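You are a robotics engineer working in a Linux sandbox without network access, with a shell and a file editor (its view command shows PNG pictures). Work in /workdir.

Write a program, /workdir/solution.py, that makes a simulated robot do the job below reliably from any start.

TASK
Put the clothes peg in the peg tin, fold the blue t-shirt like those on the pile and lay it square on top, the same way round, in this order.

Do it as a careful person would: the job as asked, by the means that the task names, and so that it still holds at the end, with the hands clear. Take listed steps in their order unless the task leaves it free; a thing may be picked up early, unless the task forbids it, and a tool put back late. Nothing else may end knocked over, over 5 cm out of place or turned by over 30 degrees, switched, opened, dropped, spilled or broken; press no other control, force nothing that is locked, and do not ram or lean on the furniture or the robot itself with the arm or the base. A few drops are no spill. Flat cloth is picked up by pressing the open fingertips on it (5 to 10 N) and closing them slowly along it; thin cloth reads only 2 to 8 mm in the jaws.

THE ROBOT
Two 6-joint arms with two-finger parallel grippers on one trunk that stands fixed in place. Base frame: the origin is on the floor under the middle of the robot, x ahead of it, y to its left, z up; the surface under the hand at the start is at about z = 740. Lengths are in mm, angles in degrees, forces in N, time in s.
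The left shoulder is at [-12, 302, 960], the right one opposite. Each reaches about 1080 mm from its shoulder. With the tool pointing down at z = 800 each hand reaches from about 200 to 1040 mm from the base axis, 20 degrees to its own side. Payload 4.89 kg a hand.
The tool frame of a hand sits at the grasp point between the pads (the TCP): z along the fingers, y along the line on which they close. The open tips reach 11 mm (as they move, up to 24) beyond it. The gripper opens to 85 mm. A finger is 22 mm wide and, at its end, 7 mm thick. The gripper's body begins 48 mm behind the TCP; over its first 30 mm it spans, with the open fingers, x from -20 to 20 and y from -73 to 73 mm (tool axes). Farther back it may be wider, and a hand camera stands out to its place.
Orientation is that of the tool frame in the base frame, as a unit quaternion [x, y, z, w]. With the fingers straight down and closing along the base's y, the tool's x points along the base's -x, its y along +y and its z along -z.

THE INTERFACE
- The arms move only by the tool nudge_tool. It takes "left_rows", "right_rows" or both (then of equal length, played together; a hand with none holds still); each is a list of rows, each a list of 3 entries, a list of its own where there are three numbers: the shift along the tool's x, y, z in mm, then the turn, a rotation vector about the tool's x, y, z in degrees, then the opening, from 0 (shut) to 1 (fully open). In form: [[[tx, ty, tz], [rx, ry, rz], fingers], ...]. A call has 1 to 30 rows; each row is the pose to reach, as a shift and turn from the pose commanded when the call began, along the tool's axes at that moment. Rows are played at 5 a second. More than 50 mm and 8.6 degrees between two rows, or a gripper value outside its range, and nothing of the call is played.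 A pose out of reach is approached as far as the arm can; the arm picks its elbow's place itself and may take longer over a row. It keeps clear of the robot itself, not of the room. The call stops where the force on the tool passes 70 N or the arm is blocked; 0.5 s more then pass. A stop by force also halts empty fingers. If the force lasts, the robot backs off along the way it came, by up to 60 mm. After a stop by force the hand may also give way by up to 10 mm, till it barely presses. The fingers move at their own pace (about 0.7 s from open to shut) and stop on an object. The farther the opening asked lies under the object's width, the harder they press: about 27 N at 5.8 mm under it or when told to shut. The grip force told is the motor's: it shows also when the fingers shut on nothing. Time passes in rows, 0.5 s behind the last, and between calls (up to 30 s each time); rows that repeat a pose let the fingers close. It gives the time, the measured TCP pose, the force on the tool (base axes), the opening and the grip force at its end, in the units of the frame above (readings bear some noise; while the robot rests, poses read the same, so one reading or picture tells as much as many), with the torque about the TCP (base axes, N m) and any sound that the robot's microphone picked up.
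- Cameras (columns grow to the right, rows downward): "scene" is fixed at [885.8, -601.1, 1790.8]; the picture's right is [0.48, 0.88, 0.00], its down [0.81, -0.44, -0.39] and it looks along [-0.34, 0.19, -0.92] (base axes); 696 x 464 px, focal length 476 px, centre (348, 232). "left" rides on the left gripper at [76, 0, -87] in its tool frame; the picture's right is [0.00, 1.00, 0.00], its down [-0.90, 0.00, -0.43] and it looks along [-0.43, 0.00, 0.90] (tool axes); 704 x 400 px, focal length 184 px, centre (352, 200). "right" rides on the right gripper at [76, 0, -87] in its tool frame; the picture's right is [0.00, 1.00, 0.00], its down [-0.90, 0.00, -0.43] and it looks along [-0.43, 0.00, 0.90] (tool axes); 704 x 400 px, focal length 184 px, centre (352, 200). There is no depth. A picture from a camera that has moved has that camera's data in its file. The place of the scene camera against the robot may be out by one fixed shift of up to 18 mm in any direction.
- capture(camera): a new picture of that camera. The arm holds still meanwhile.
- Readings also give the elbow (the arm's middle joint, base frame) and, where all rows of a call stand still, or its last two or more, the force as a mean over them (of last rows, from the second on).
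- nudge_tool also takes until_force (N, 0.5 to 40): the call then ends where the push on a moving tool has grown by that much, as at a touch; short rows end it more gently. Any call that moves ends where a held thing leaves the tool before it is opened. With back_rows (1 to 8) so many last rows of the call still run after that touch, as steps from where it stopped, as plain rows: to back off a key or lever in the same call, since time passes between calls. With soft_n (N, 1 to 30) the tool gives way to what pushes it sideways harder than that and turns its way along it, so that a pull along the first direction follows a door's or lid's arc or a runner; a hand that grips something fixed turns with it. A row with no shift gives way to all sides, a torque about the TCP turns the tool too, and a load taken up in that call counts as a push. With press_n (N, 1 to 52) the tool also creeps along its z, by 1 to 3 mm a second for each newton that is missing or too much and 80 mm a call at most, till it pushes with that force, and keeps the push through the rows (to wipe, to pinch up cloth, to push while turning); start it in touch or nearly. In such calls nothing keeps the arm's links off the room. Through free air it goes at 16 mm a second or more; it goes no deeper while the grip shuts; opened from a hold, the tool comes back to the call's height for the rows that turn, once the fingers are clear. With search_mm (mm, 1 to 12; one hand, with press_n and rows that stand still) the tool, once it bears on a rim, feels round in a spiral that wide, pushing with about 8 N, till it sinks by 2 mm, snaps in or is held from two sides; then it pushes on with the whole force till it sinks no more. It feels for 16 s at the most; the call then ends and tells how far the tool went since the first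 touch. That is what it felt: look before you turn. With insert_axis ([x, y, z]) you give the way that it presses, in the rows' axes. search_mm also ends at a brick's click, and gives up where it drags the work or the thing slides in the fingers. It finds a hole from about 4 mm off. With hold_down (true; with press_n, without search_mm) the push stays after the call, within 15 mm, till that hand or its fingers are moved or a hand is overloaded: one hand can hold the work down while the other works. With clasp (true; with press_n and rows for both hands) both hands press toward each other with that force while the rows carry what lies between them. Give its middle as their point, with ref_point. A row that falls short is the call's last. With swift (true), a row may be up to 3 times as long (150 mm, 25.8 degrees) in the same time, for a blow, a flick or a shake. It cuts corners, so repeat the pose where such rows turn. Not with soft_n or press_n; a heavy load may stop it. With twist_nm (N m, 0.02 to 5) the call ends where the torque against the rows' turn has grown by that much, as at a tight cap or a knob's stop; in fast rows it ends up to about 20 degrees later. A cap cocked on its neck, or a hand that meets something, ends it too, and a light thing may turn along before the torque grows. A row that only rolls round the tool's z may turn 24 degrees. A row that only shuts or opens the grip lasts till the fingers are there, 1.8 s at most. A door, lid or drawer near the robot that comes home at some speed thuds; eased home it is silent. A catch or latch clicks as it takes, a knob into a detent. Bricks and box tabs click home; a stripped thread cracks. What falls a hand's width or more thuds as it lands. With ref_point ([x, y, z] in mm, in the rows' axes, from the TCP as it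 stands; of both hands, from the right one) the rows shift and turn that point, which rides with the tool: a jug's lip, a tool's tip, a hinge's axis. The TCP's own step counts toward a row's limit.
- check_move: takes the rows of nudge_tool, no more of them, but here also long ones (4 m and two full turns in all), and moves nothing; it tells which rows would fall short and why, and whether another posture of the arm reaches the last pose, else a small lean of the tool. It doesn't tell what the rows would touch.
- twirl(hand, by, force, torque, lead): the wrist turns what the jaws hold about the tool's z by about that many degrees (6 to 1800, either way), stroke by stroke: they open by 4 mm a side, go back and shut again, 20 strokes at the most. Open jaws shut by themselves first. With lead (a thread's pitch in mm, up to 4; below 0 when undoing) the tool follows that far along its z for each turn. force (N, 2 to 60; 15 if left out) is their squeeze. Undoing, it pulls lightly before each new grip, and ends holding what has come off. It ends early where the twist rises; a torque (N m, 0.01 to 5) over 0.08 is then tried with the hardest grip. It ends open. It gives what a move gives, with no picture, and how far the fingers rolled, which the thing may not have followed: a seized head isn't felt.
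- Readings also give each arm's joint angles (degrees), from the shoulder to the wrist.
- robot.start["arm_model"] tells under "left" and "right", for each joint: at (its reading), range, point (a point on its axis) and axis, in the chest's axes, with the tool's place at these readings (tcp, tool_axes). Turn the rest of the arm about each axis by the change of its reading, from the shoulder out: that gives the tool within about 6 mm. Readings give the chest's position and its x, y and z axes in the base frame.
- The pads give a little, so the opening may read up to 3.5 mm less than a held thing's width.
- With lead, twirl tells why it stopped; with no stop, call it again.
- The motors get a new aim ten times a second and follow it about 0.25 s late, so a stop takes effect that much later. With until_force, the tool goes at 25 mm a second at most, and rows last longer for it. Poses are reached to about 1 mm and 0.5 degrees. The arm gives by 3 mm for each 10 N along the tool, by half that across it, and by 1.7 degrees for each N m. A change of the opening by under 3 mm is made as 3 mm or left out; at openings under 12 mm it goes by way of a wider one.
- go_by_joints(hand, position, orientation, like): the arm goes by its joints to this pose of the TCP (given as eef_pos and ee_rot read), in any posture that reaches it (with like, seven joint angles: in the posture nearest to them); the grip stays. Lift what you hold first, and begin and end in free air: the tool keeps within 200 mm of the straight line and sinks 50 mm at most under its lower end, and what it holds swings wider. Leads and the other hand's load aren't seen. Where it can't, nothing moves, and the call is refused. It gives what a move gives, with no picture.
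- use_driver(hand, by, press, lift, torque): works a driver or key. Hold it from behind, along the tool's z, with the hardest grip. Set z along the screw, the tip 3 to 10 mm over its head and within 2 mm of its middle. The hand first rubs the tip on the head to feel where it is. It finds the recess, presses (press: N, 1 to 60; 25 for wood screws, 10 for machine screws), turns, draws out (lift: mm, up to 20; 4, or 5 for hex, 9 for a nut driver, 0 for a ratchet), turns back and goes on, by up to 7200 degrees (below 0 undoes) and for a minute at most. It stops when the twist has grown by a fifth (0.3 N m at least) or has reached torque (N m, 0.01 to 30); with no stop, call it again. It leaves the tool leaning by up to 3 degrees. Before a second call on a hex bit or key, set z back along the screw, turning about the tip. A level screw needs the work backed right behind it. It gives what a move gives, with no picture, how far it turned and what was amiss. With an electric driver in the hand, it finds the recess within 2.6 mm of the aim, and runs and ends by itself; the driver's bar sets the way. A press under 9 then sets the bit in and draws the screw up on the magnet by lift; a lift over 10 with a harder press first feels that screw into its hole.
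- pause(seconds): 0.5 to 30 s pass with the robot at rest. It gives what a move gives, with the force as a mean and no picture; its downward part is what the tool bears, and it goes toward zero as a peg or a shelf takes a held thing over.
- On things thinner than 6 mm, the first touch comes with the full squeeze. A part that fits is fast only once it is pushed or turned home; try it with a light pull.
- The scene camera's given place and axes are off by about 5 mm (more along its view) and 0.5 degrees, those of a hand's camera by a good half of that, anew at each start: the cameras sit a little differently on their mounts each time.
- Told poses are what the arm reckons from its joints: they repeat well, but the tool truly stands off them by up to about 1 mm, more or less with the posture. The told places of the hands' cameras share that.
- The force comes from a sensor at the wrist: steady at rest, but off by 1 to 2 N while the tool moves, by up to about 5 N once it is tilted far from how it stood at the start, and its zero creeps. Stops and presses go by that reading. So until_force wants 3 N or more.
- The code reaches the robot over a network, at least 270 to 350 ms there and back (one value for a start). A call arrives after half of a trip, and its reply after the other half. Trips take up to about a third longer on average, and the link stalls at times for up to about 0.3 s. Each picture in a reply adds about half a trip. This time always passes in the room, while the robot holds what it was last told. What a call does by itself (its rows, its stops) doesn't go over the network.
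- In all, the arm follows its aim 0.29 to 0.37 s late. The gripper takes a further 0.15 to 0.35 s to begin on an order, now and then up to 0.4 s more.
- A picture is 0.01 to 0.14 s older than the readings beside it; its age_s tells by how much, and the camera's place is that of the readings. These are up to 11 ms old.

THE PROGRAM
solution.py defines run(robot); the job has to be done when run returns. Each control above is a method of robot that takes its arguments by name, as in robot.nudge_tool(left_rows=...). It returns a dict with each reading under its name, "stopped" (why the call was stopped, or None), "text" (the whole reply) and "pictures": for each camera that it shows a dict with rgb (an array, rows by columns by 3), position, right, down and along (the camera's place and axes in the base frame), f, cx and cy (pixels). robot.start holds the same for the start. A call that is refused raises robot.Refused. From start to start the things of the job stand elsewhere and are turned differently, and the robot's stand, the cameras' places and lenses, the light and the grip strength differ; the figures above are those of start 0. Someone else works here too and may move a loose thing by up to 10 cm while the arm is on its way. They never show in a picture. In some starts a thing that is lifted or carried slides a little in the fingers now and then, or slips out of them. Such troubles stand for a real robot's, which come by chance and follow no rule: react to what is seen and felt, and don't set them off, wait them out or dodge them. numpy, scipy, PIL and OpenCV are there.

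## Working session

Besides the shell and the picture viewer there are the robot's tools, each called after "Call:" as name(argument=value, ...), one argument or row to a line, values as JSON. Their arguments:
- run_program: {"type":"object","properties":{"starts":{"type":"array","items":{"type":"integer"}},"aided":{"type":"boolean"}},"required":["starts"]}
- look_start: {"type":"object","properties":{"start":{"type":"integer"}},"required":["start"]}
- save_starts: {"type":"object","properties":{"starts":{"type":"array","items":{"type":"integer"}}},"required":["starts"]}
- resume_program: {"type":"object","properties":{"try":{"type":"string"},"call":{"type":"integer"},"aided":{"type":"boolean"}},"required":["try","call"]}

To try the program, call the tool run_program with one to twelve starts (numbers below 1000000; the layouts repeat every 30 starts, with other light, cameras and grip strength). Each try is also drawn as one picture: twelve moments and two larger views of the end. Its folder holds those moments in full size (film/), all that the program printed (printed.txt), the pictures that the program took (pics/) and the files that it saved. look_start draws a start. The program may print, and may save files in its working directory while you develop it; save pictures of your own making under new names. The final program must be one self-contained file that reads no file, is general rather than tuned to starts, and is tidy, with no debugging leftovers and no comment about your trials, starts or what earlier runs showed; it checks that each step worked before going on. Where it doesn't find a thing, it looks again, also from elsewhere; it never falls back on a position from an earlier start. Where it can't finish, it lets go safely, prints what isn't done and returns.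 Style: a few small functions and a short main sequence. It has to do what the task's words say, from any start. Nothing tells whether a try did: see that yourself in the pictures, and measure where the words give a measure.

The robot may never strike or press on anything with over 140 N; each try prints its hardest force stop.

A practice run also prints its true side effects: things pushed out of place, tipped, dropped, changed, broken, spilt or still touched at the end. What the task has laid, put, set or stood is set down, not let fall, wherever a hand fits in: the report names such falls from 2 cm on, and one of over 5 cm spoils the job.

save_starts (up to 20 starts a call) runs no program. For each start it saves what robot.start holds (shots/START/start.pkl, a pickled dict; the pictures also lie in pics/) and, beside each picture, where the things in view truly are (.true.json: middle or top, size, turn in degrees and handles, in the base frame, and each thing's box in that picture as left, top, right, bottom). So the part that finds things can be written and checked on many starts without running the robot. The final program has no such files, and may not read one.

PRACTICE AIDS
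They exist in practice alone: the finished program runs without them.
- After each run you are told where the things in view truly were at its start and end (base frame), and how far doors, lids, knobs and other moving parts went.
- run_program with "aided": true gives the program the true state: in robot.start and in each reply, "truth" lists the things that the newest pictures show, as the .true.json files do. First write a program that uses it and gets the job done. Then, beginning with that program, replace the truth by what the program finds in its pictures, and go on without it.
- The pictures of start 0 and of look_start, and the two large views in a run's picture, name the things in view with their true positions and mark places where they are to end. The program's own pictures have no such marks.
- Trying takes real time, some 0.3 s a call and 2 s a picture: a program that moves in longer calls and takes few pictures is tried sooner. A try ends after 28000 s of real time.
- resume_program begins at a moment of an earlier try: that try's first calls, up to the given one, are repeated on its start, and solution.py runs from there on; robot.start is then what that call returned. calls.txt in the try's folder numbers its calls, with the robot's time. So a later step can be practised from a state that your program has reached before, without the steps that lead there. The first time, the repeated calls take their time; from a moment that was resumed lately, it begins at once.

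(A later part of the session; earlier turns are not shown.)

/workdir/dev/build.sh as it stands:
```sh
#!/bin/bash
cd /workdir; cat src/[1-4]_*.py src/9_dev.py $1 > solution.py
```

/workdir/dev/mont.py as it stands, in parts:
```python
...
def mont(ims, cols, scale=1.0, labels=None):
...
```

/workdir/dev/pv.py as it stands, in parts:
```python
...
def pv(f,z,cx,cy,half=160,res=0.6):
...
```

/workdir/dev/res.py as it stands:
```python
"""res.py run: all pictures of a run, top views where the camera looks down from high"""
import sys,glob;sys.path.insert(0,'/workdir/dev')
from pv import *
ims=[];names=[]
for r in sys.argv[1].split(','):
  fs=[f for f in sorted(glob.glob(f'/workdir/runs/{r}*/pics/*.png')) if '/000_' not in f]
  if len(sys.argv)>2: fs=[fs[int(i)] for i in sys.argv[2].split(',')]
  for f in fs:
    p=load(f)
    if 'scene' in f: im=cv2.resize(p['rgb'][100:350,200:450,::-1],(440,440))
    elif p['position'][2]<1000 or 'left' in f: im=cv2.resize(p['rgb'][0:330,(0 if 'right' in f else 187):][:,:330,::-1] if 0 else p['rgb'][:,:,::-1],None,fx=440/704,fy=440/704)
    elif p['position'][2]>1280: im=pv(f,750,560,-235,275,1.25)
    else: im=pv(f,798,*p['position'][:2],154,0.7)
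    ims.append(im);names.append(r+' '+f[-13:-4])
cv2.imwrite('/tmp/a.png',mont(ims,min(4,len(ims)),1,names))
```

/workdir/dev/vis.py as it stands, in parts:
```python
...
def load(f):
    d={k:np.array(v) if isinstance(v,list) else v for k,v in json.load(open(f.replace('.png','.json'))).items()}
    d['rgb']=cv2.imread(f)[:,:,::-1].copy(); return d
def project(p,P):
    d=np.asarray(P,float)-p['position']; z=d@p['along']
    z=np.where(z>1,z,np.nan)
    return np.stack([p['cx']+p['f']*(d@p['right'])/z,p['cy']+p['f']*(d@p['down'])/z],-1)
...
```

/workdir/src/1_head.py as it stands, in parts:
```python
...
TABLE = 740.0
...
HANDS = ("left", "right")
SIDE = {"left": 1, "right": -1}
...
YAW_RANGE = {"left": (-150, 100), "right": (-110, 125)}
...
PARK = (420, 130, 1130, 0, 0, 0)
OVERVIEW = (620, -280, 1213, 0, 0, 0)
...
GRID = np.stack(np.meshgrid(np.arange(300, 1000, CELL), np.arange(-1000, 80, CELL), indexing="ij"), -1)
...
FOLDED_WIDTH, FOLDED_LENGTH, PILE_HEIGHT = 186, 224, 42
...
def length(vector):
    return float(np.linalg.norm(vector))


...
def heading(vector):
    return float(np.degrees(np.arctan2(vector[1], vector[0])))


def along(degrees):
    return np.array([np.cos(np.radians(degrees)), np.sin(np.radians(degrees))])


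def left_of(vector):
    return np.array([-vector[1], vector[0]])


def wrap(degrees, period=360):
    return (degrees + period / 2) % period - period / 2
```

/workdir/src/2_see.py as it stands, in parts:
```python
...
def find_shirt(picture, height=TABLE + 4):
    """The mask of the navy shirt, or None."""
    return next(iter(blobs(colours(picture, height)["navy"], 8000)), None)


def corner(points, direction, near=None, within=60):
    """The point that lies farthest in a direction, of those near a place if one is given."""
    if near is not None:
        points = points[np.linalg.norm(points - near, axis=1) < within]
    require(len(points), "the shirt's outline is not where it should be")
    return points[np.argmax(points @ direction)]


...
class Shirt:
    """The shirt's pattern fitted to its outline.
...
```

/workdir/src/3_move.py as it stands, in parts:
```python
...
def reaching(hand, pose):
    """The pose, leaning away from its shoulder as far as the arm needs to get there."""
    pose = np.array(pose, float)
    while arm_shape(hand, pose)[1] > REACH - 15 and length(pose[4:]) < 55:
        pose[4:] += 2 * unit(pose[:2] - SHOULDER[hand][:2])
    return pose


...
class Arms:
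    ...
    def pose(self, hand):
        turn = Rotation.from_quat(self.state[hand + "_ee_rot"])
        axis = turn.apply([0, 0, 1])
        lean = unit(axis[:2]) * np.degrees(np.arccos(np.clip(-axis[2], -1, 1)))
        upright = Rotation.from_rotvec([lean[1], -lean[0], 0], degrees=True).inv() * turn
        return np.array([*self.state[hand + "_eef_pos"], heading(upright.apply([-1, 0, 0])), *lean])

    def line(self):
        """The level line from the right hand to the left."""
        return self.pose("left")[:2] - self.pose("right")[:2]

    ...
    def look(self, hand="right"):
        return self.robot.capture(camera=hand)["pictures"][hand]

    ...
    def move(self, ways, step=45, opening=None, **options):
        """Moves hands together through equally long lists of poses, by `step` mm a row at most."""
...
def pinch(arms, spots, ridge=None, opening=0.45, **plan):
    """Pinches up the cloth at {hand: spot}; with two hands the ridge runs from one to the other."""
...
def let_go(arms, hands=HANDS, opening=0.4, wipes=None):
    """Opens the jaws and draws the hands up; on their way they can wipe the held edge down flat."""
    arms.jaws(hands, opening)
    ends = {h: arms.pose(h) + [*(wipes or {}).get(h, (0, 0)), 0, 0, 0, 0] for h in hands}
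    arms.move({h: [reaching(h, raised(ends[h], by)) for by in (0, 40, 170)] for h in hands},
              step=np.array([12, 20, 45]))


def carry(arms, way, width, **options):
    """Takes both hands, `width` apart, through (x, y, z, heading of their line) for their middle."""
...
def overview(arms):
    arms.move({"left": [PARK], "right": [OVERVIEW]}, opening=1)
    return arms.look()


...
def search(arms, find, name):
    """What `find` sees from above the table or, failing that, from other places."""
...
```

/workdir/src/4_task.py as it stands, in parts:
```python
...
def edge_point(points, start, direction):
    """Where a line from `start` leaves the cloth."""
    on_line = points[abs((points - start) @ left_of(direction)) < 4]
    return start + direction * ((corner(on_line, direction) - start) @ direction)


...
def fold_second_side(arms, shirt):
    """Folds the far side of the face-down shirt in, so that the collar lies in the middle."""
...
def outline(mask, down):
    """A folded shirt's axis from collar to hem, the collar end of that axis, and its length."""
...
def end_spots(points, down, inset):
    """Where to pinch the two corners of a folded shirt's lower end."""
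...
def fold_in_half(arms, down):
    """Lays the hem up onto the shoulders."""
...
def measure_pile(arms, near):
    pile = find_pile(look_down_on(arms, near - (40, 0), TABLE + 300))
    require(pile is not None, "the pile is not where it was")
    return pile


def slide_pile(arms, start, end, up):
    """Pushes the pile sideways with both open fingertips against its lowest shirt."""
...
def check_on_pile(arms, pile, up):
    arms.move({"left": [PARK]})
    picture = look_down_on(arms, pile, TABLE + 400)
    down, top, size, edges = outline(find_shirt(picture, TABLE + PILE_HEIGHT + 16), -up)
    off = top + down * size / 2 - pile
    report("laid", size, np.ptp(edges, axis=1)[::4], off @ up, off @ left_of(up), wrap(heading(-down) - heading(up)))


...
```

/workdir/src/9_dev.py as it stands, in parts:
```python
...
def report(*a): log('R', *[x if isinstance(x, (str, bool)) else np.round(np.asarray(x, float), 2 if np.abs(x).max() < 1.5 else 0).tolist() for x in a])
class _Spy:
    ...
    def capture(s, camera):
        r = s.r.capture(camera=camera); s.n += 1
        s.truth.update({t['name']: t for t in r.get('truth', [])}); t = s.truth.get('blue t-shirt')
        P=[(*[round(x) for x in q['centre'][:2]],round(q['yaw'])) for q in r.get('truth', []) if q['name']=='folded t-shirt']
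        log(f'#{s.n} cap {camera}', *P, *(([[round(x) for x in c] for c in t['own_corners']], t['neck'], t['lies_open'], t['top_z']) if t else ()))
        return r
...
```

View /tmp/a.png

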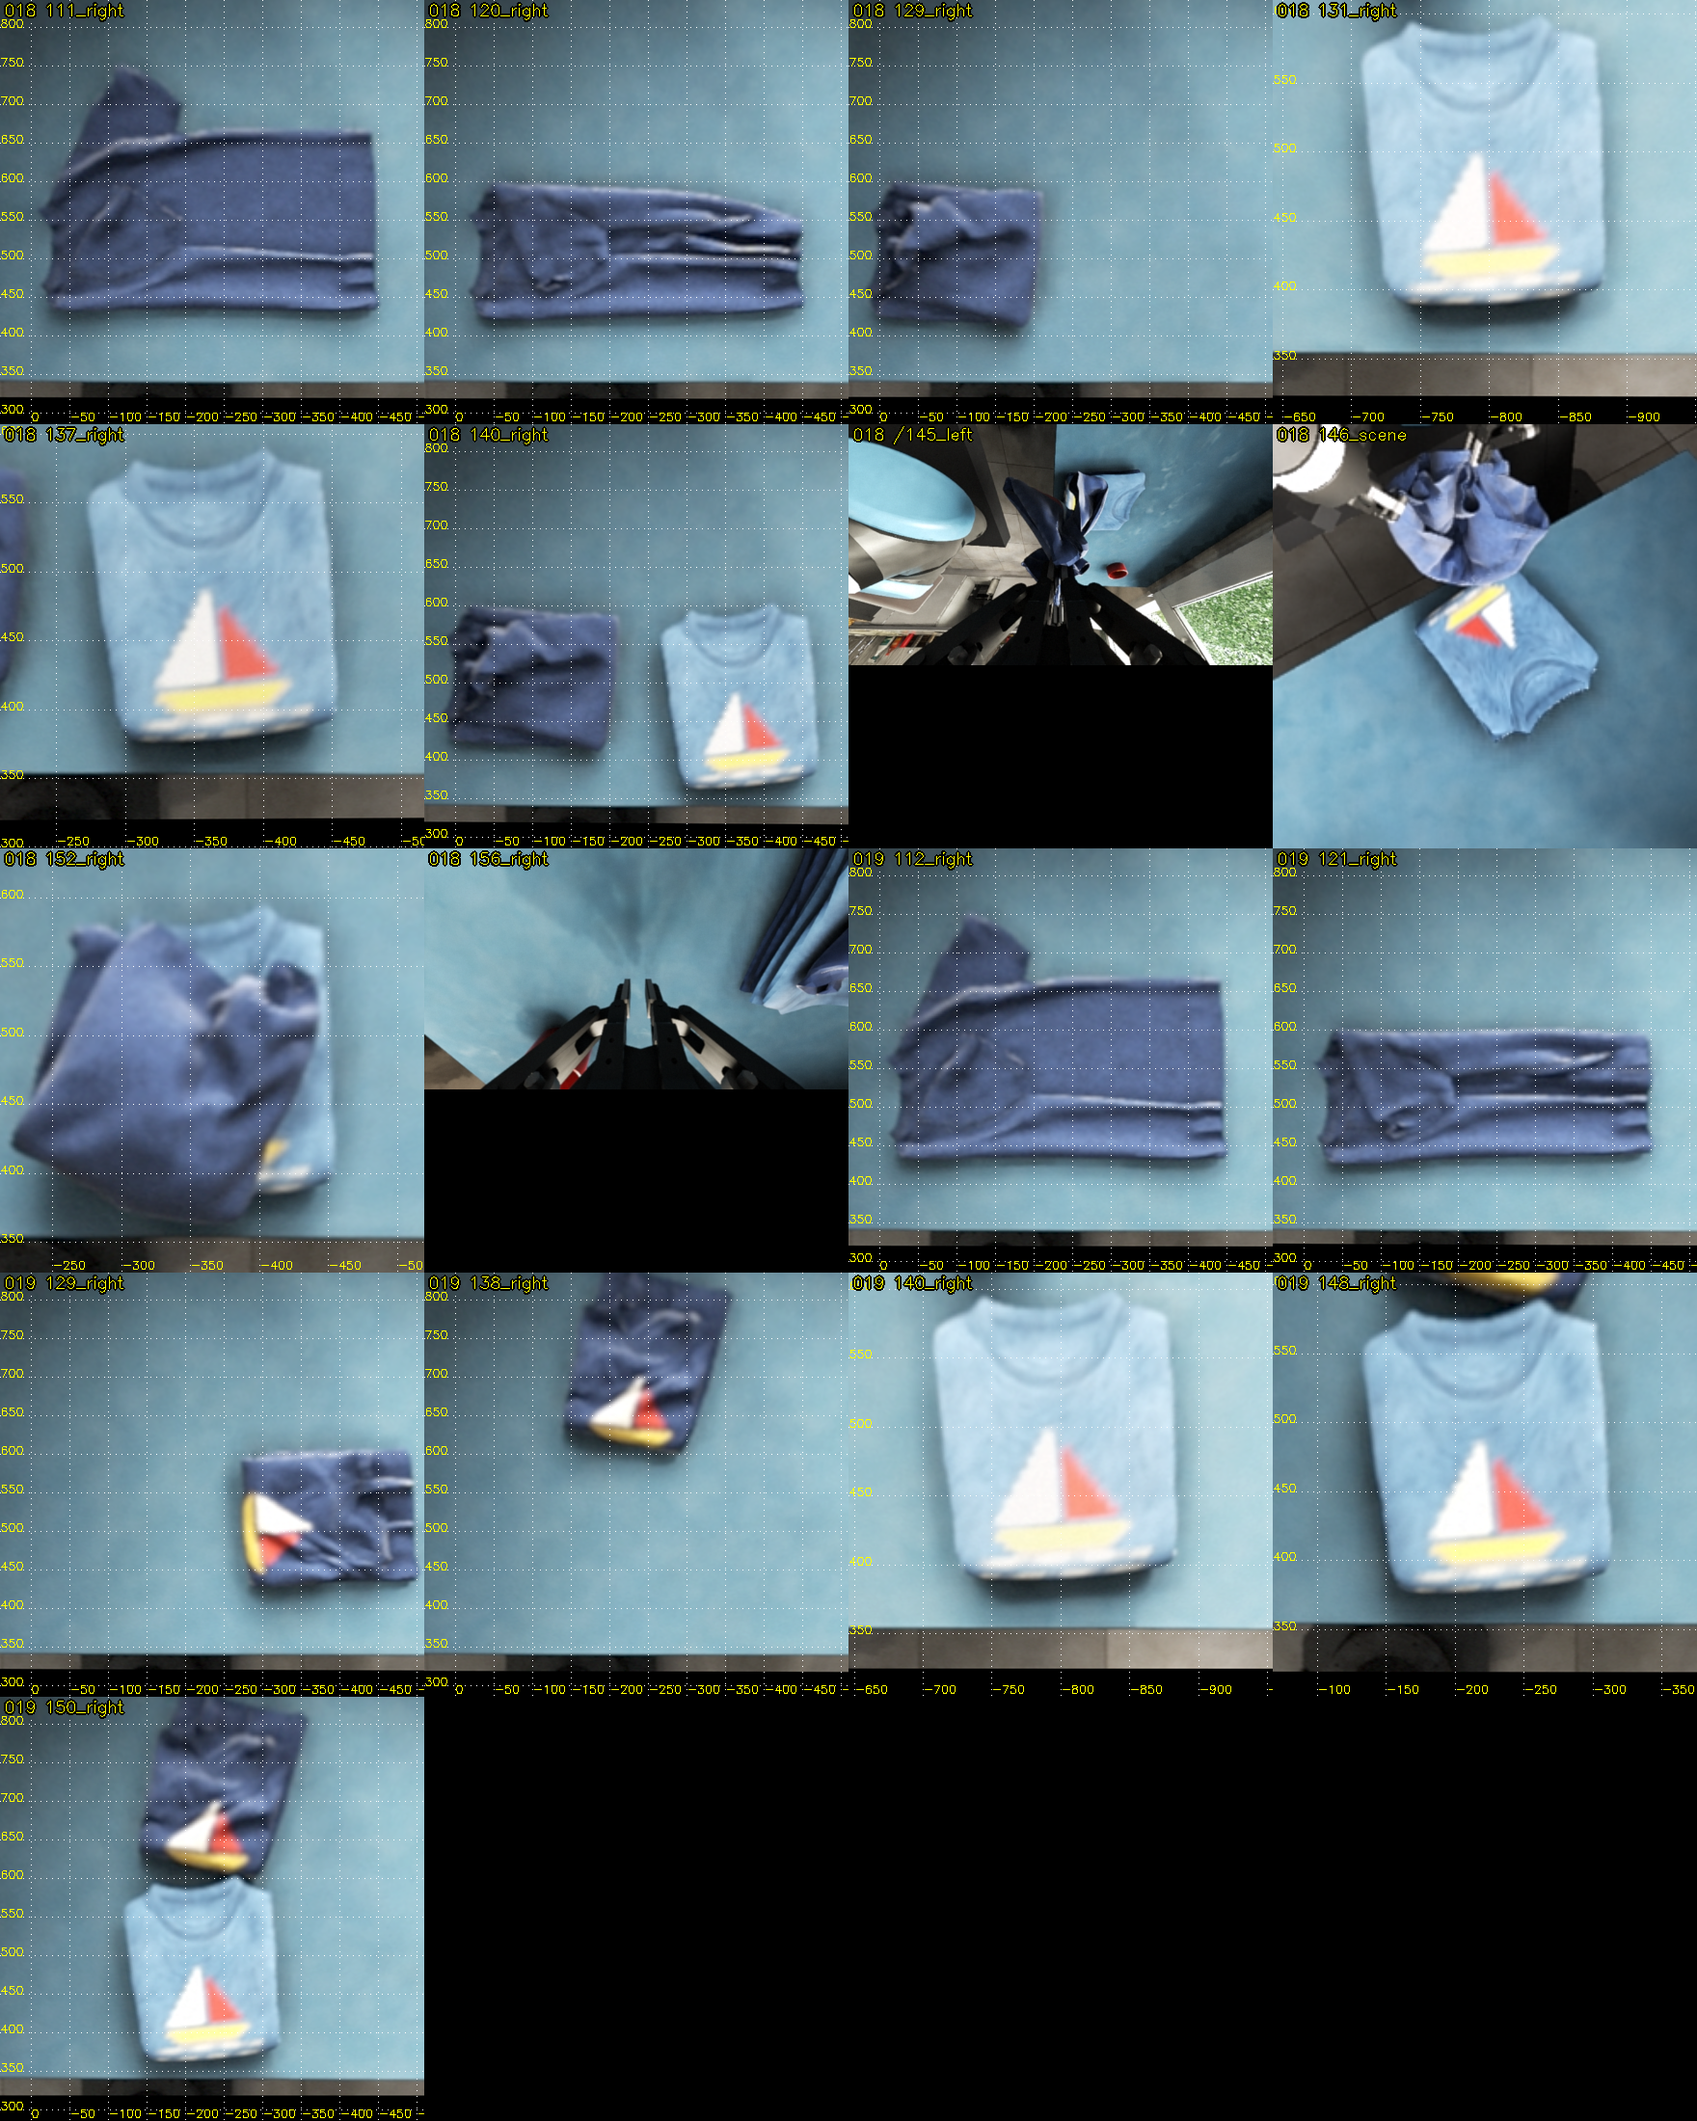

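```bash
cd /workdir; cat dev/pv.py; cat > dev/e3.py <<'EOF'

def entry(arms):
    global FOLDED_LENGTH, HEM_WIDTH
    HEM_WIDTH=172
    down = fold_second_side(arms, Shirt(search(arms, find_shirt, "shirt")))
    FOLDED_LENGTH=208
    down = fold_in_half(arms, down)
    home, up = measure_pile(arms, search(arms, find_pile, "pile")[0])
    pile = np.array([min(home[0], 495), -350])
    slide_pile(arms, home, pile, up)
    pile, turned = measure_pile(arms, pile)
    report('pile', pile, heading(turned))
    overview(arms)
EOF
dev/build.sh dev/e3.py
```

```text
"""pv.py file:z:cx:cy ... : enlarged top views about a point"""
import sys;sys.path.insert(0,'/workdir/dev')
from vis import *;from mont import mont
def pv(f,z,cx,cy,half=160,res=0.6):
    p=load(f);xs=np.arange(cx+half,cx-half,-res);ys=np.arange(cy+half,cy-half,-res)
    G=np.stack(np.broadcast_arrays(xs[:,None],ys[None,:],z),-1)
    uv=np.nan_to_num(project(p,G),nan=-9).astype(np.float32)-0.5
    im=cv2.remap(np.ascontiguousarray(p['rgb']),uv[...,0],uv[...,1],cv2.INTER_CUBIC)
    im=np.clip(255*(im/255.)**0.75,0,255).astype(np.uint8)
    for x in range(300,1000,50):
        r=int((cx+half-x)/res)
        if 0<=r<len(xs): im[r,::6]=255;cv2.putText(im,str(x),(0,r),0,0.4,(255,255,0))
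    for y in range(-1000,100,50):
        c=int((cy+half-y)/res)
        if 0<=c<len(ys): im[::6,c]=255;cv2.putText(im,str(y),(c,len(xs)-4),0,0.4,(255,255,0))
    return im[:,:,::-1].copy()
if __name__=='__main__':
    A=[a.split(':') for a in sys.argv[1:]]
    cv2.imwrite('/tmp/a.png',mont([pv(a[0],*map(float,a[1:])) for a in A],min(3,len(A))))
```

Call:
resume_program(
  try="017_start10",
  call=83,
  aided=true,
)

```text
start 10: the program ran to its end; ended at 289 s after 25 calls; force stops 0; side effects: tee pile was pushed out of place; picture: runs/020_start10/film.png
truly, at the start (base frame, mm): clothes peg middle [549.0, -59.0, 748.0], turned -88.0 degrees; peg tin middle [713.0, -731.0, 765.0], turned -85.0 degrees; blue t-shirt middle [555.0, -389.0, 772.0], its own corners (two of the hem, then the upper outer ends) [[634.0, -385.0, 741.0], [562.0, -393.0, 741.0], [506.0, -291.0, 741.0], [610.0, -466.0, 741.0]], the middle of its top edge [471.0, -366.0, 745.0], 21% lying open; coffee jug middle [827.0, 200.0, 975.0], turned 0.0 degrees
truly, at the end (base frame, mm): clothes peg middle [713.0, -731.0, 752.0], turned 0.0 degrees; peg tin middle [713.0, -731.0, 765.0], turned -85.0 degrees; blue t-shirt middle [520.0, -93.0, 755.0], its own corners (two of the hem, then the upper outer ends) [[585.0, -7.0, 761.0], [520.0, 6.0, 757.0], [583.0, -78.0, 751.0], [484.0, -56.0, 758.0]], the middle of its top edge [534.0, 18.0, 743.0], 25% lying open; coffee jug middle [827.0, 200.0, 975.0], turned 0.0 degrees; tablet dish middle [690.0, 395.0, 910.0], turned 180.0 degrees
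truly, parts that move: radio tuning knob turns from 0 (shut) to 270 (open) degrees: 0 at the start, 0 to 0 on the way, 0 at the end; radio volume knob turns from 0 (shut) to 270 (open) degrees: 0 at the start, 0 to 0 on the way, 0 at the end
```

```bash
cd /workdir; cut -c1-200 runs/020_start10/log.txt | tail -32; tail -3 runs/020_start10/calls.txt | cut -c1-150; python dev/res.py 020 1,2,-1
```

```text
#1 [1 t=207] overview<search l [421, 129, 1131, 0, 0, 0] F[0, -1, 0] g85.1/0 r [620, -280, 1214, 0, 0, 0] F[0, 0, 0] g85.1/0 gap313/263 
#2 cap right [[658, -437, 742], [508, -437, 751], [588, -103, 756], [746, -105, 752]] [520.0, -19.0, 744.0] 0.72 764.0
R first side 79.0 232.0 423.0 0.92 0.77
#3 [7 t=213] pinch<fold_second_side l [735, -117, 766, -90, 0, 0] F[-1, 0, 0] g33.9/0 r [653, -422, 766, -90, 0, 0] F[0, -1, 2] g33.6/0 gap171/22 
#4 [38 t=220] pinch<fold_second_side l [734, -117, 766, -90, 0, 0] F[-1, 0, 7] g3.5/21 r [653, -422, 767, -90, 0, 0] F[-1, 0, 7] g6.7/4 gap170/22 
#5 [56 t=224] turn_over<fold_second_side l [500, -108, 781, -90, 0, 0] F[0, -2, 0] g3.5/21 r [561, -425, 772, -90, 0, 0] F[0, 0, 1] g3.2/23 gap176/94 
#6 [64 t=226] let_go<turn_over l [500, -108, 781, -90, 0, 0] F[0, -2, 0] g20.8/0 r [561, -425, 772, -90, 0, 0] F[0, 0, 0] g21.1/0 gap176/94 
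#7 [75 t=229] let_go<turn_over l [468, -108, 951, -90, 0, 0] F[-1, -1, 0] g20.8/0 r [560, -424, 942, -90, 0, 0] F[0, 0, 0] g21.1/0 gap177/175 
#8 [77 t=232] overview<fold_in_half l [421, 130, 1131, 0, 0, 0] F[0, 0, -1] g85.1/0 r [620, -279, 1212, 0, 0, 0] F[-1, 0, 0] g84.8/0 gap312/262 
#9 cap right [[560, -440, 756], [512, -433, 751], [581, -114, 753], [482, -99, 762]] [525.0, -22.0, 743.0] 0.45 769.0
R strip 430.0 [170.0, 166.0, 162.0, 160.0, 156.0, 154.0, 152.0, 152.0] -92.0
#10 [83 t=238] pinch<fold_in_half l [453, -433, 770, 1, 34, 0] F[-1, -2, 1] g38.7/0 r [565, -433, 770, 1, -22, -1] F[0, 0, 0] g38.4/0 gap59/289 
#11 [124 t=246] pinch<fold_in_half l [457, -433, 768, 1, 35, 0] F[-2, 0, 7] g3.8/23 r [565, -433, 769, 1, -22, -1] F[0, -1, 8] g3.5/7 gap54/287 
#12 [161 t=252] turn_over<fold_in_half l [468, -16, 784, 1, 34, 0] F[-1, -1, 0] g3.5/24 r [578, -26, 783, 1, -22, -1] F[0, -1, 0] g3.5/7 gap57/14 
#13 [172 t=254] let_go<turn_over l [468, -16, 784, 1, 34, 0] F[0, -1, 0] g21.8/0 r [578, -26, 783, 1, -22, -1] F[0, 0, 0] g21.8/0 gap57/14 
#14 [183 t=256] let_go<turn_over l [467, -16, 954, 1, 34, 0] F[-1, -1, -2] g21.8/0 r [578, -25, 954, 1, -22, -1] F[-1, 0, 0] g21.8/0 gap57/77 
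#15 [186 t=259] overview<search l [420, 129, 1131, 0, 0, 0] F[0, -1, 0] g84.8/0 r [619, -279, 1214, 0, 0, 0] F[0, 0, 0] g84.8/0 gap312/263 
#16 cap right [[585, -7, 761], [520, 6, 757], [583, -78, 751], [484, -56, 758]] [534.0, 18.0, 743.0] 0.25 800.0
#17 [191 t=264] look_down_on<measure_pile r [539, -799, 1042, 0, 0, 0] F[0, 0, 0] g84.8/0 gap580/263 
#18 cap right (500, -795, -87) (505, -792, -88) [[585, -7, 761], [520, 6, 757], [583, -78, 751], [484, -56, 758]] [534.0, 18.0, 743.0] 0.25 800.0
#19 [198 t=272] slide_pile<entry r [506, -817, 762, 94, -1, 15] F[0, -2, 2] g85.1/2 gap676/263 
#20 [207 t=279] slide_pile<entry r [501, -457, 760, 94, -1, 15] F[0, 0, 1] g84.8/0 gap501/263 
#21 [209 t=282] slide_pile<entry r [503, -486, 959, 93, -1, 15] F[0, 0, 0] g84.8/0 gap496/263 
#22 [211 t=285] look_down_on<measure_pile r [531, -350, 1041, 0, 0, 0] F[0, 0, 0] g84.8/0 gap347/263 
#23 cap right (489, -354, -85) (493, -348, -85) [[585, -7, 761], [520, 6, 757], [583, -78, 751], [484, -56, 758]] [534.0, 18.0, 743.0] 0.25 800.0
R pile [486.0, -356.0] 4.0
#24 [215 t=288] overview<entry l [421, 130, 1130, 0, 0, 0] F[0, -2, 0] g84.8/0 r [621, -280, 1212, 0, 0, 0] F[0, 0, 0] g84.8/0 gap315/262 
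#25 cap right [[585, -7, 761], [520, 6, 757], [583, -78, 751], [484, -56, 758]] [534.0, 18.0, 743.0] 0.25 800.0
106 285.6 s capture
107 288.0 s nudge_tool
108 288.3 s capture
```

View /tmp/a.png

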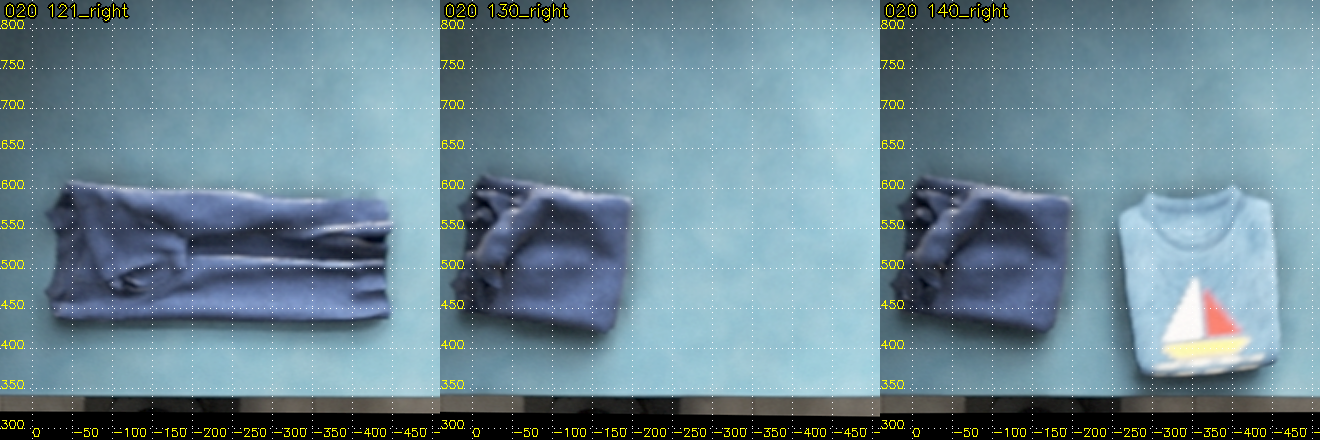

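```bash
cd /workdir; cat > dev/lay.py <<'EOF'

def side_view(arms, pile):
    arms.move({"left": [PARK]})
    arms.move({"right": [(pile[0]+76, pile[1]-170, 1000, 0,0,0),(pile[0]+76, pile[1]-170, 780, 0,0,35)]},opening=1);arms.look()
    arms.move({"right": [(pile[0]+76, pile[1]-170, 1000, 0,0,0)]})

def carry2(arms, way, width, **options):
    ways = {}
    for hand in HANDS:
        ways[hand] = []
        for x, y, z, angle, tilt in way:
            yaw = np.clip(arms.pose(hand)[3] + wrap(angle - heading(arms.line())), *YAW_RANGE[hand])
            outward = SIDE[hand] * along(angle)
            lean = -outward * max(0, 300 - width) / 8 + tilt * along(angle - 90)
            ways[hand].append(reaching(hand, (*((x, y) + outward * width / 2), z, yaw, *lean)))
    arms.move(ways, **options)

def hang(arms, down, pile, up, inset=8, opening=0.45, wider=4):
    angle = heading(up) + 90
    mask = find_shirt(overview(arms), TABLE + 16)
    down, top, size, edges = outline(mask, down)
    report("packet", size, np.ptp(edges, axis=1)[::4], heading(down))
    pinch(arms, dict(zip(HANDS, end_spots(GRID[mask], down, inset))), opening=opening, ground=TABLE + 5, turn=wrap(heading(-up) - heading(-down)))
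    start, width = (arms.pose("left") + arms.pose("right"))[:2] / 2, length(arms.line()) + wider
    turn = wrap(angle - heading(arms.line()))
    top = TABLE + PILE_HEIGHT + 24
    edge = pile - up * FOLDED_LENGTH / 2
    hung, beyond = start - 150 * down, edge + 255 * up
    carry(arms, [(*(start - 25 * down), TABLE + 90, angle - turn), (*hung, TABLE + 280, angle - turn),
                 (*((hung + beyond) / 2), top + 255, angle - turn / 2), (*beyond, top + 255, angle)], width, step=28)
    return angle, width, top, edge
EOF
cat > dev/e4.py <<'EOF'
def entry(arms):
    pile, up = np.array([486., -356]), along(4)
    angle, width, top, edge = hang(arms, along(-95), pile, up)
    carry2(arms, [(*(edge + 255 * up), top + 165, angle, 0), (*(edge + 55 * up), top + 38, angle, 0), (*(edge + 15 * up), top + 14, angle, 0)],
          width, step=np.array([20, 22, 15]))
    arms.robot.capture('scene')
    let_go(arms, opening=0.2, wipes={h: -35 * up for h in HANDS})
    check_on_pile(arms, pile, up)
    side_view(arms, pile)
EOF
cat dev/lay.py dev/e4.py > /tmp/e.py; dev/build.sh /tmp/e.py
cat > dev/lres.py <<'EOF'
"""lres.py runs: top view and side view at the end of lay experiments"""
import sys,glob;sys.path.insert(0,'/workdir/dev')
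from pv import *
def side(f,half=150,res=0.6):
    p=load(f);c=p['position'];y=c[1]+150
    xs=np.arange(c[0]+half,c[0]-half,-res);zs=np.arange(860,730,-res)
    G=np.stack(np.broadcast_arrays(xs[None,:],y,zs[:,None]),-1)
    uv=np.nan_to_num(project(p,G),nan=-9).astype(np.float32)-0.5
    im=cv2.remap(np.ascontiguousarray(p['rgb']),uv[...,0],uv[...,1],cv2.INTER_CUBIC)
    return np.clip(255*(im/255.)**0.75,0,255).astype(np.uint8)[:,:,::-1].copy()
ims=[];names=[]
for r in sys.argv[1].split(','):
    fs=[f for f in sorted(glob.glob(f'/workdir/runs/{r}*/pics/*_right.png'))]
    for a,b in zip(fs,fs[1:]):
        p=load(a)
        if load(b)['position'][2]<900 and '/000' not in a:
            ims.append(np.vstack([pv(a,800,*p['position'][:2],150,0.6),side(b)]));names.append(r+' '+a[-13:-10])
cv2.imwrite('/tmp/a.png',mont(ims,min(4,len(ims)),1,names))
EOF
```

```text
(no output)
```

Call:
resume_program(
  try="020_start10",
  call=107,
  aided=true,
)

```text
start 10: the program ran to its end; ended at 330 s after 16 calls; force stops 0; side effects: tee pile was pushed out of place; picture: runs/021_start10/film.png
truly, at the start (base frame, mm): clothes peg middle [549.0, -59.0, 748.0], turned -88.0 degrees; peg tin middle [713.0, -731.0, 765.0], turned -85.0 degrees; blue t-shirt middle [555.0, -389.0, 772.0], its own corners (two of the hem, then the upper outer ends) [[634.0, -385.0, 741.0], [562.0, -393.0, 741.0], [506.0, -291.0, 741.0], [610.0, -466.0, 741.0]], the middle of its top edge [471.0, -366.0, 745.0], 21% lying open; coffee jug middle [827.0, 200.0, 975.0], turned 0.0 degrees
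truly, at the end (base frame, mm): clothes peg middle [713.0, -731.0, 752.0], turned 0.0 degrees; peg tin middle [713.0, -731.0, 765.0], turned -85.0 degrees; blue t-shirt middle [476.0, -354.0, 797.0], its own corners (two of the hem, then the upper outer ends) [[540.0, -275.0, 786.0], [566.0, -395.0, 783.0], [532.0, -302.0, 800.0], [523.0, -397.0, 794.0]], the middle of its top edge [594.0, -353.0, 783.0], 28% lying open; folded t-shirt middle [486.0, -354.0, 771.0], turned -85.0 degrees; folded t-shirt middle [490.0, -347.0, 750.0], turned -85.0 degrees; coffee jug middle [827.0, 200.0, 975.0], turned 0.0 degrees; tablet dish middle [690.0, 395.0, 910.0], turned 180.0 degrees
truly, parts that move: radio tuning knob turns from 0 (shut) to 270 (open) degrees: 0 at the start, 0 to 0 on the way, 0 at the end
```

```bash
cd /workdir; cut -c1-200 runs/021_start10/log.txt | tail -32; python dev/lres.py 021
```

```text
#1 [1 t=289] overview<hang l [420, 130, 1130, 0, 0, 0] F[0, -1, 0] g84.8/0 r [620, -280, 1214, 0, 0, 0] F[0, 0, 0] g84.8/0 gap318/262 
#2 cap right [[585, -7, 761], [520, 6, 757], [583, -78, 751], [484, -56, 758]] [534.0, 18.0, 743.0] 0.25 800.0
R packet 213.0 [172.0, 171.0, 169.0, 167.0, 159.0, 169.0] -99.0
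#3 [8 t=294] pinch<hang l [568, -189, 772, -8, -12, 2] F[1, -1, 4] g38.7/0 r [441, -176, 774, -8, 22, -4] F[0, 0, 3] g38.7/0 gap36/103 
#4 [34 t=298] pinch<hang l [567, -189, 772, -8, -11, 2] F[0, -2, 6] g4.5/24 r [442, -176, 772, -8, 22, -3] F[-1, 0, 8] g3.5/24 gap34/102 
#5 [74 t=305] carry<hang l [627, -281, 1057, 92, 1, -21] F[1, -1, -1] g3.8/24 r [635, -409, 1059, 92, -2, 21] F[0, 1, 0] g3.2/24 gap54/179 
#6 [105 t=310] carry2<entry l [385, -298, 821, 92, 2, -21] F[2, -1, 2] g3.8/24 r [394, -428, 820, 92, -2, 21] F[1, 1, 2] g3.2/24 gap57/179 
#7 cap scene (486, -354, -85) (490, -347, -85) [[539, -274, 787], [567, -394, 783], [531, -302, 800], [523, -397, 794]] [596.0, -351.0, 783.0] 0.26 819.0
#8 [123 t=312] let_go<entry l [385, -298, 820, 92, 2, -21] F[1, -1, 0] g16.6/0 r [394, -428, 820, 92, -2, 21] F[0, 0, 1] g17.3/0 gap56/178 
#9 [131 t=315] let_go<entry l [350, -300, 990, 92, 2, -21] F[0, -1, -1] g16.6/0 r [358, -430, 990, 92, -1, 21] F[0, 1, 0] g17.3/0 gap56/309 
#10 [133 t=318] check_on_pile<entry l [420, 130, 1130, 0, 0, 0] F[0, -1, -1] g16.6/0 gap473/263 
#11 [135 t=322] look_down_on<check_on_pile r [562, -357, 1140, 0, 0, 0] F[0, 0, 0] g17.3/0 gap362/263 
#12 cap right (486, -354, -85) [[540, -275, 786], [566, -395, 783], [532, -302, 800], [523, -397, 794]] [594.0, -353.0, 783.0] 0.28 820.0
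R laid 250.0 [184.0, 184.0, 182.0, 180.0, 174.0, 170.0, 43.0, 147.0] -7.0 4.0 -15.0
#13 [136 t=324] side_view<entry l [420, 130, 1130, 0, 0, 0] F[1, -1, 0] g16.6/0 gap362/263 
#14 [138 t=327] side_view<entry r [562, -526, 780, 0, 0, 35] F[0, 1, 2] g85.1/0 gap598/263 
#15 cap right (486, -354, -85) (490, -347, -85) [[540, -275, 786], [566, -395, 783], [532, -302, 800], [523, -397, 794]] [594.0, -353.0, 783.0] 0.28 820.0
#16 [140 t=330] side_view<entry r [561, -526, 1000, 0, 0, 0] F[0, 0, 0] g85.1/0 gap488/262 
```

View /tmp/a.png

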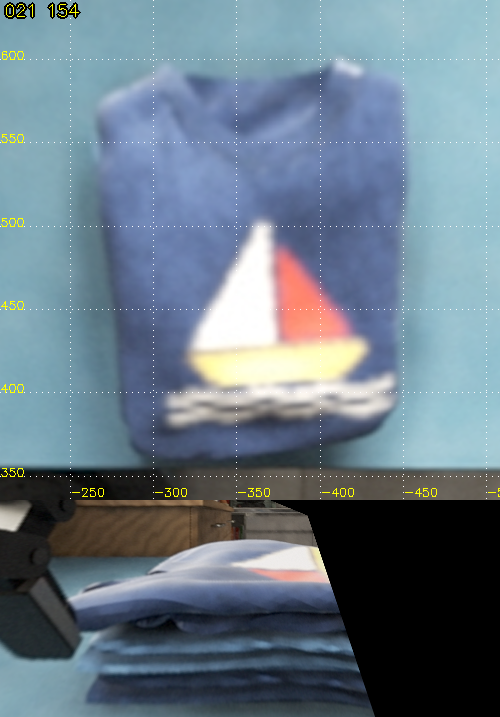

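```bash
cd /workdir; cat > dev/e4.py <<'EOF'
def pat(arms, pile, up):
    arms.move({"left": [PARK]})
    for ahead in (55, 10, -35):
        spot = pile + ahead * up
        arms.move({"right": [(*spot, TABLE + 120, heading(up), 0, 0), (*spot, TABLE + 74, heading(up), 0, 0)]}, step=np.array([45, 15]), opening=0.5)
        arms.move({"right": [(*spot, TABLE + 120, heading(up), 0, 0)]}, step=20)

def entry(arms):
    pile, up = np.array([486., -356]), along(4)
    angle, width, top, edge = hang(arms, along(-95), pile, up, inset=3, opening=0.4, wider=10)
    carry2(arms, [(*(edge + 255 * up), top + 165, angle, 0), (*(edge + 60 * up), top + 38, angle, 0), (*(edge + 22 * up), top + 14, angle, 0)],
          width, step=np.array([20, 22, 15]))
    let_go(arms, opening=0.2, wipes={h: -40 * up for h in HANDS})
    check_on_pile(arms, pile, up)
    side_view(arms, pile)
    pat(arms, pile, up)
    check_on_pile(arms, pile, up)
    side_view(arms, pile)
    arms.move({"right": [OVERVIEW]})
    pinch(arms, {h: edge + 8 * up + SIDE[h] * 62 * left_of(up) for h in HANDS}, ground=TABLE + PILE_HEIGHT + 5)
    width = length(arms.line()) + 6
    carry(arms, [(*(edge + 30 * up), top + 60, angle), (*(edge + 200 * up), top + 245, angle), (*(edge + 255 * up), top + 245, angle)], width, step=25)
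    carry2(arms, [(*(edge + 255 * up), top + 165, angle, 0), (*(edge + 60 * up), top + 38, angle, 0), (*(edge + 22 * up), top + 14, angle, 0)],
          width, step=np.array([20, 22, 15]))
    let_go(arms, opening=0.2, wipes={h: -40 * up for h in HANDS})
    check_on_pile(arms, pile, up)
    side_view(arms, pile)
EOF
sed -i 's/pile\[0\]+76, pile\[1\]-170/pile[0]+40, pile[1]-200/g' dev/lay.py; sed -i 's/y=c\[1\]+150/y=c[1]+180/; s/xs=np.arange(c\[0\]+half,c\[0\]-half,-res)/xs=np.arange(c[0]+36+half,c[0]+36-half,-res)/' dev/lres.py
cat dev/lay.py dev/e4.py > /tmp/e.py; dev/build.sh /tmp/e.py
```

```text
(no output)
```

Call:
resume_program(
  try="020_start10",
  call=107,
  aided=true,
)

```text
start 10: the program ran to its end; ended at 397 s after 43 calls; force stops 0; side effects: tee pile was pushed out of place; picture: runs/022_start10/film.png
truly, at the start (base frame, mm): clothes peg middle [549.0, -59.0, 748.0], turned -88.0 degrees; peg tin middle [713.0, -731.0, 765.0], turned -85.0 degrees; blue t-shirt middle [555.0, -389.0, 772.0], its own corners (two of the hem, then the upper outer ends) [[634.0, -385.0, 741.0], [562.0, -393.0, 741.0], [506.0, -291.0, 741.0], [610.0, -466.0, 741.0]], the middle of its top edge [471.0, -366.0, 745.0], 21% lying open; coffee jug middle [827.0, 200.0, 975.0], turned 0.0 degrees
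truly, at the end (base frame, mm): clothes peg middle [713.0, -731.0, 752.0], turned 0.0 degrees; peg tin middle [713.0, -731.0, 765.0], turned -85.0 degrees; blue t-shirt middle [513.0, -357.0, 790.0], its own corners (two of the hem, then the upper outer ends) [[573.0, -241.0, 752.0], [580.0, -460.0, 741.0], [610.0, -399.0, 764.0], [588.0, -309.0, 786.0]], the middle of its top edge [614.0, -352.0, 766.0], 34% lying open; folded t-shirt middle [481.0, -355.0, 771.0], turned -86.0 degrees; folded t-shirt middle [486.0, -348.0, 750.0], turned -86.0 degrees; coffee jug middle [827.0, 200.0, 975.0], turned 0.0 degrees; tablet dish middle [690.0, 395.0, 910.0], turned 180.0 degrees
```

```bash
cd /workdir; cut -c1-200 runs/022_start10/log.txt | grep -E 'cap|^R|pinch|pat'; python dev/lres.py 022
```

```text
#2 cap right [[585, -7, 761], [520, 6, 757], [583, -78, 751], [484, -56, 758]] [534.0, 18.0, 743.0] 0.25 800.0
R packet 213.0 [172.0, 171.0, 169.0, 164.0, 161.0, 169.0] -99.0
#3 [8 t=294] pinch<hang l [568, -192, 773, -7, -12, 2] F[1, -1, 4] g33.9/0 r [441, -180, 774, -7, 22, -3] F[0, 0, 4] g34.9/0 gap36/104 
#4 [29 t=297] pinch<hang l [568, -192, 772, -7, -12, 2] F[1, -1, 7] g3.2/24 r [441, -180, 773, -7, 22, -3] F[0, 0, 6] g2.9/24 gap36/103 
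#11 cap right (483, -355, -86) (487, -348, -85) [[562, -251, 760], [587, -437, 788], [570, -334, 787], [564, -339, 785]] [599.0, -349.0, 778.0] 0.31 819.0
R laid 248.0 [217.0, 222.0, 222.0, 208.0, 201.0, 191.0, 57.0, 155.0] 4.0 5.0 -12.0
#14 cap right (483, -355, -86) (487, -348, -85) [[562, -251, 760], [587, -437, 788], [570, -334, 787], [564, -339, 785]] [599.0, -349.0, 778.0] 0.31 819.0
#16 [115 t=330] pat<entry l [420, 130, 1130, 0, 0, 0] F[0, -1, 0] g16.6/0 gap508/262 
#17 [120 t=333] pat<entry r [541, -352, 815, 4, 0, 0] F[0, 0, 2] g42.2/0 gap362/262 
#18 [127 t=334] pat<entry r [541, -352, 859, 4, 0, 0] F[0, 0, 0] g42.2/0 gap351/262 
#19 [131 t=337] pat<entry r [496, -355, 815, 4, 0, 0] F[0, 0, 1] g42.2/0 gap364/262 
#20 [139 t=338] pat<entry r [496, -355, 859, 4, 0, 0] F[0, 0, 0] g42.2/0 gap352/262 
#21 [144 t=341] pat<entry r [451, -358, 815, 4, 0, 0] F[0, 0, 2] g42.2/0 gap368/262 
#22 [152 t=342] pat<entry r [452, -358, 860, 4, 0, 0] F[0, 0, 0] g42.2/0 gap357/262 
#25 cap right (483, -355, -86) (487, -348, -85) [[562, -251, 760], [588, -436, 788], [572, -335, 786], [564, -340, 785]] [599.0, -349.0, 777.0] 0.31 819.0
R laid 251.0 [214.0, 222.0, 222.0, 210.0, 198.0, 192.0, 61.0, 155.0] 5.0 5.0 -11.0
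#28 cap right (483, -355, -86) (487, -348, -85) [[562, -251, 760], [588, -436, 788], [572, -335, 786], [564, -340, 785]] [599.0, -349.0, 777.0] 0.31 819.0
#31 [169 t=361] pinch<entry l [377, -300, 813, -86, 1, -12] F[0, 0, 2] g38.1/0 r [386, -424, 814, 94, 0, 0] F[0, 0, 2] g38.4/0 gap43/208 
#32 [214 t=368] pinch<entry l [378, -301, 811, -86, 1, -12] F[0, -1, 8] g2.9/8 r [386, -424, 810, 94, 0, 0] F[-1, 0, 6] g1.9/24 gap42/207 
#39 cap right (481, -355, -86) (486, -348, -86) [[573, -241, 752], [580, -460, 741], [610, -399, 764], [588, -309, 786]] [614.0, -352.0, 766.0] 0.34 819.0
R laid 243.0 [231.0, 250.0, 236.0, 222.0, 204.0, 188.0, 165.0, 153.0] 14.0 2.0 -10.0
#42 cap right (481, -355, -86) (486, -348, -86) [[573, -241, 752], [580, -460, 741], [610, -399, 764], [588, -309, 786]] [614.0, -352.0, 766.0] 0.34 819.0Traceback (most recent call last):
  File "/workdir/dev/lres.py", line 17, in <module>
    ims.append(np.vstack([pv(a,800,*p['position'][:2],150,0.6),side(b)]));names.append(r+' '+a[-13:-10])
               ~~~~~~~~~^^^^^^^^^^^^^^^^^^^^^^^^^^^^^^^^^^^^^^^^^^^^^^^^
    return _nx.concatenate(arrs, 0, dtype=dtype, casting=casting)
           ~~~~~~~~~~~~~~~^^^^^^^^^^^^^^^^^^^^^^^^^^^^^^^^^^^^^^^
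ValueError: all the input array dimensions except for the concatenation axis must match exactly, but along dimension 1, the array at index 0 has size 500 and the array at index 1 has size 501
```

View /tmp/a.png

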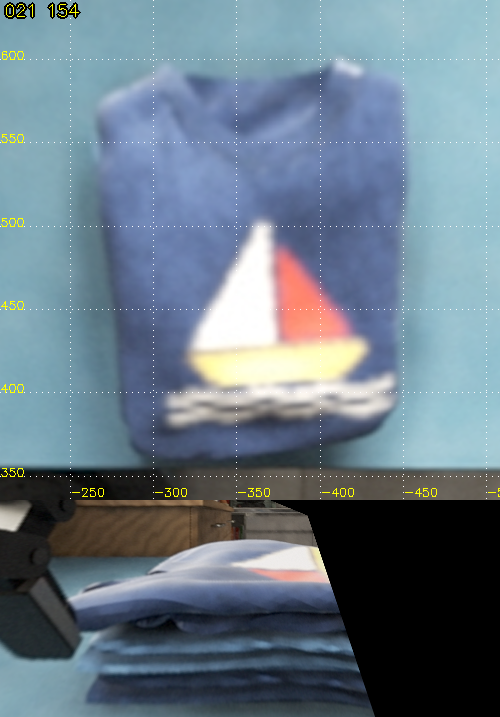

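```bash
cd /workdir; sed -i 's/np.vstack(\[pv(a,800,\*p\[.position.\]\[:2\],150,0.6),side(b)\])/np.vstack([pv(a,800,*p["position"][:2],150,0.6)[:500,:500],side(b)[:216,:500]])/' dev/lres.py; python dev/lres.py 022
```

```text
(no output)
```

View /tmp/a.png

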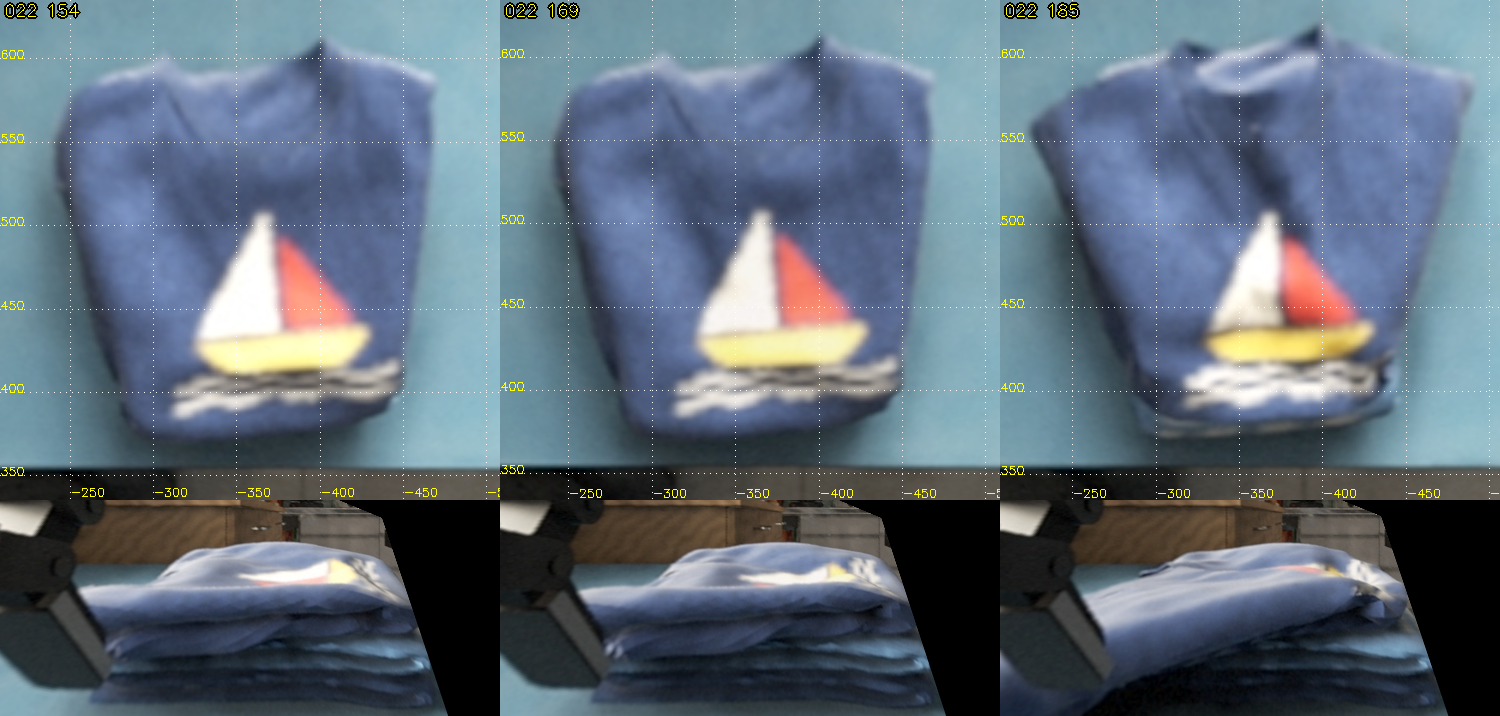

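```bash
cd /workdir; python - <<'EOF'
import re
s=open('dev/lay.py').read()
s=s.replace("def hang(arms, down, pile, up, inset=8, opening=0.45, wider=4):","""def end_spots2(points, down, inset, margin):
    spots = []
    for across in (left_of(down), -left_of(down)):
        end = points[points @ down > (points @ down).max() - 45]
        side = corner(end, across)
        spots.append(edge_point(points, side - margin * across, down) - inset * down)
    return spots

def hang(arms, down, pile, up, inset=8, opening=0.45, wider=4, margin=21):""").replace("end_spots(GRID[mask], down, inset)","end_spots2(GRID[mask], down, inset, margin)")
open('dev/lay.py','w').write(s)
EOF
cat > dev/e4.py <<'EOF'
def entry(arms):
    pile, up = np.array([486., -356]), along(4)
    angle, width, top, edge = hang(arms, along(-95), pile, up, inset=8, opening=0.45, wider=2, margin=40)
    arms.robot.capture('scene')
    carry2(arms, [(*(edge + 255 * up), top + 165, angle, 0), (*(edge + 60 * up), top + 38, angle, 0), (*(edge + 22 * up), top + 14, angle, 0)],
          width, step=np.array([20, 22, 15]))
    let_go(arms, opening=0.2, wipes={h: -40 * up for h in HANDS})
    check_on_pile(arms, pile, up)
    side_view(arms, pile)
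EOF
cat dev/lay.py dev/e4.py > /tmp/e.py; dev/build.sh /tmp/e.py
```

```text
(no output)
```

Call:
resume_program(
  try="020_start10",
  call=107,
  aided=true,
)

```text
start 10: the program ran to its end; ended at 333 s after 16 calls; force stops 0; side effects: tee pile was pushed out of place; picture: runs/023_start10/film.png
truly, at the start (base frame, mm): clothes peg middle [549.0, -59.0, 748.0], turned -88.0 degrees; peg tin middle [713.0, -731.0, 765.0], turned -85.0 degrees; blue t-shirt middle [555.0, -389.0, 772.0], its own corners (two of the hem, then the upper outer ends) [[634.0, -385.0, 741.0], [562.0, -393.0, 741.0], [506.0, -291.0, 741.0], [610.0, -466.0, 741.0]], the middle of its top edge [471.0, -366.0, 745.0], 21% lying open; coffee jug middle [827.0, 200.0, 975.0], turned 0.0 degrees
truly, at the end (base frame, mm): clothes peg middle [713.0, -731.0, 752.0], turned 0.0 degrees; peg tin middle [713.0, -731.0, 765.0], turned -85.0 degrees; blue t-shirt middle [486.0, -361.0, 795.0], its own corners (two of the hem, then the upper outer ends) [[557.0, -266.0, 787.0], [573.0, -410.0, 791.0], [559.0, -326.0, 788.0], [536.0, -399.0, 794.0]], the middle of its top edge [601.0, -363.0, 780.0], 29% lying open; folded t-shirt middle [485.0, -355.0, 771.0], turned -86.0 degrees; folded t-shirt middle [489.0, -348.0, 750.0], turned -85.0 degrees; coffee jug middle [827.0, 200.0, 975.0], turned 0.0 degrees; tablet dish middle [690.0, 395.0, 910.0], turned 180.0 degrees
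```

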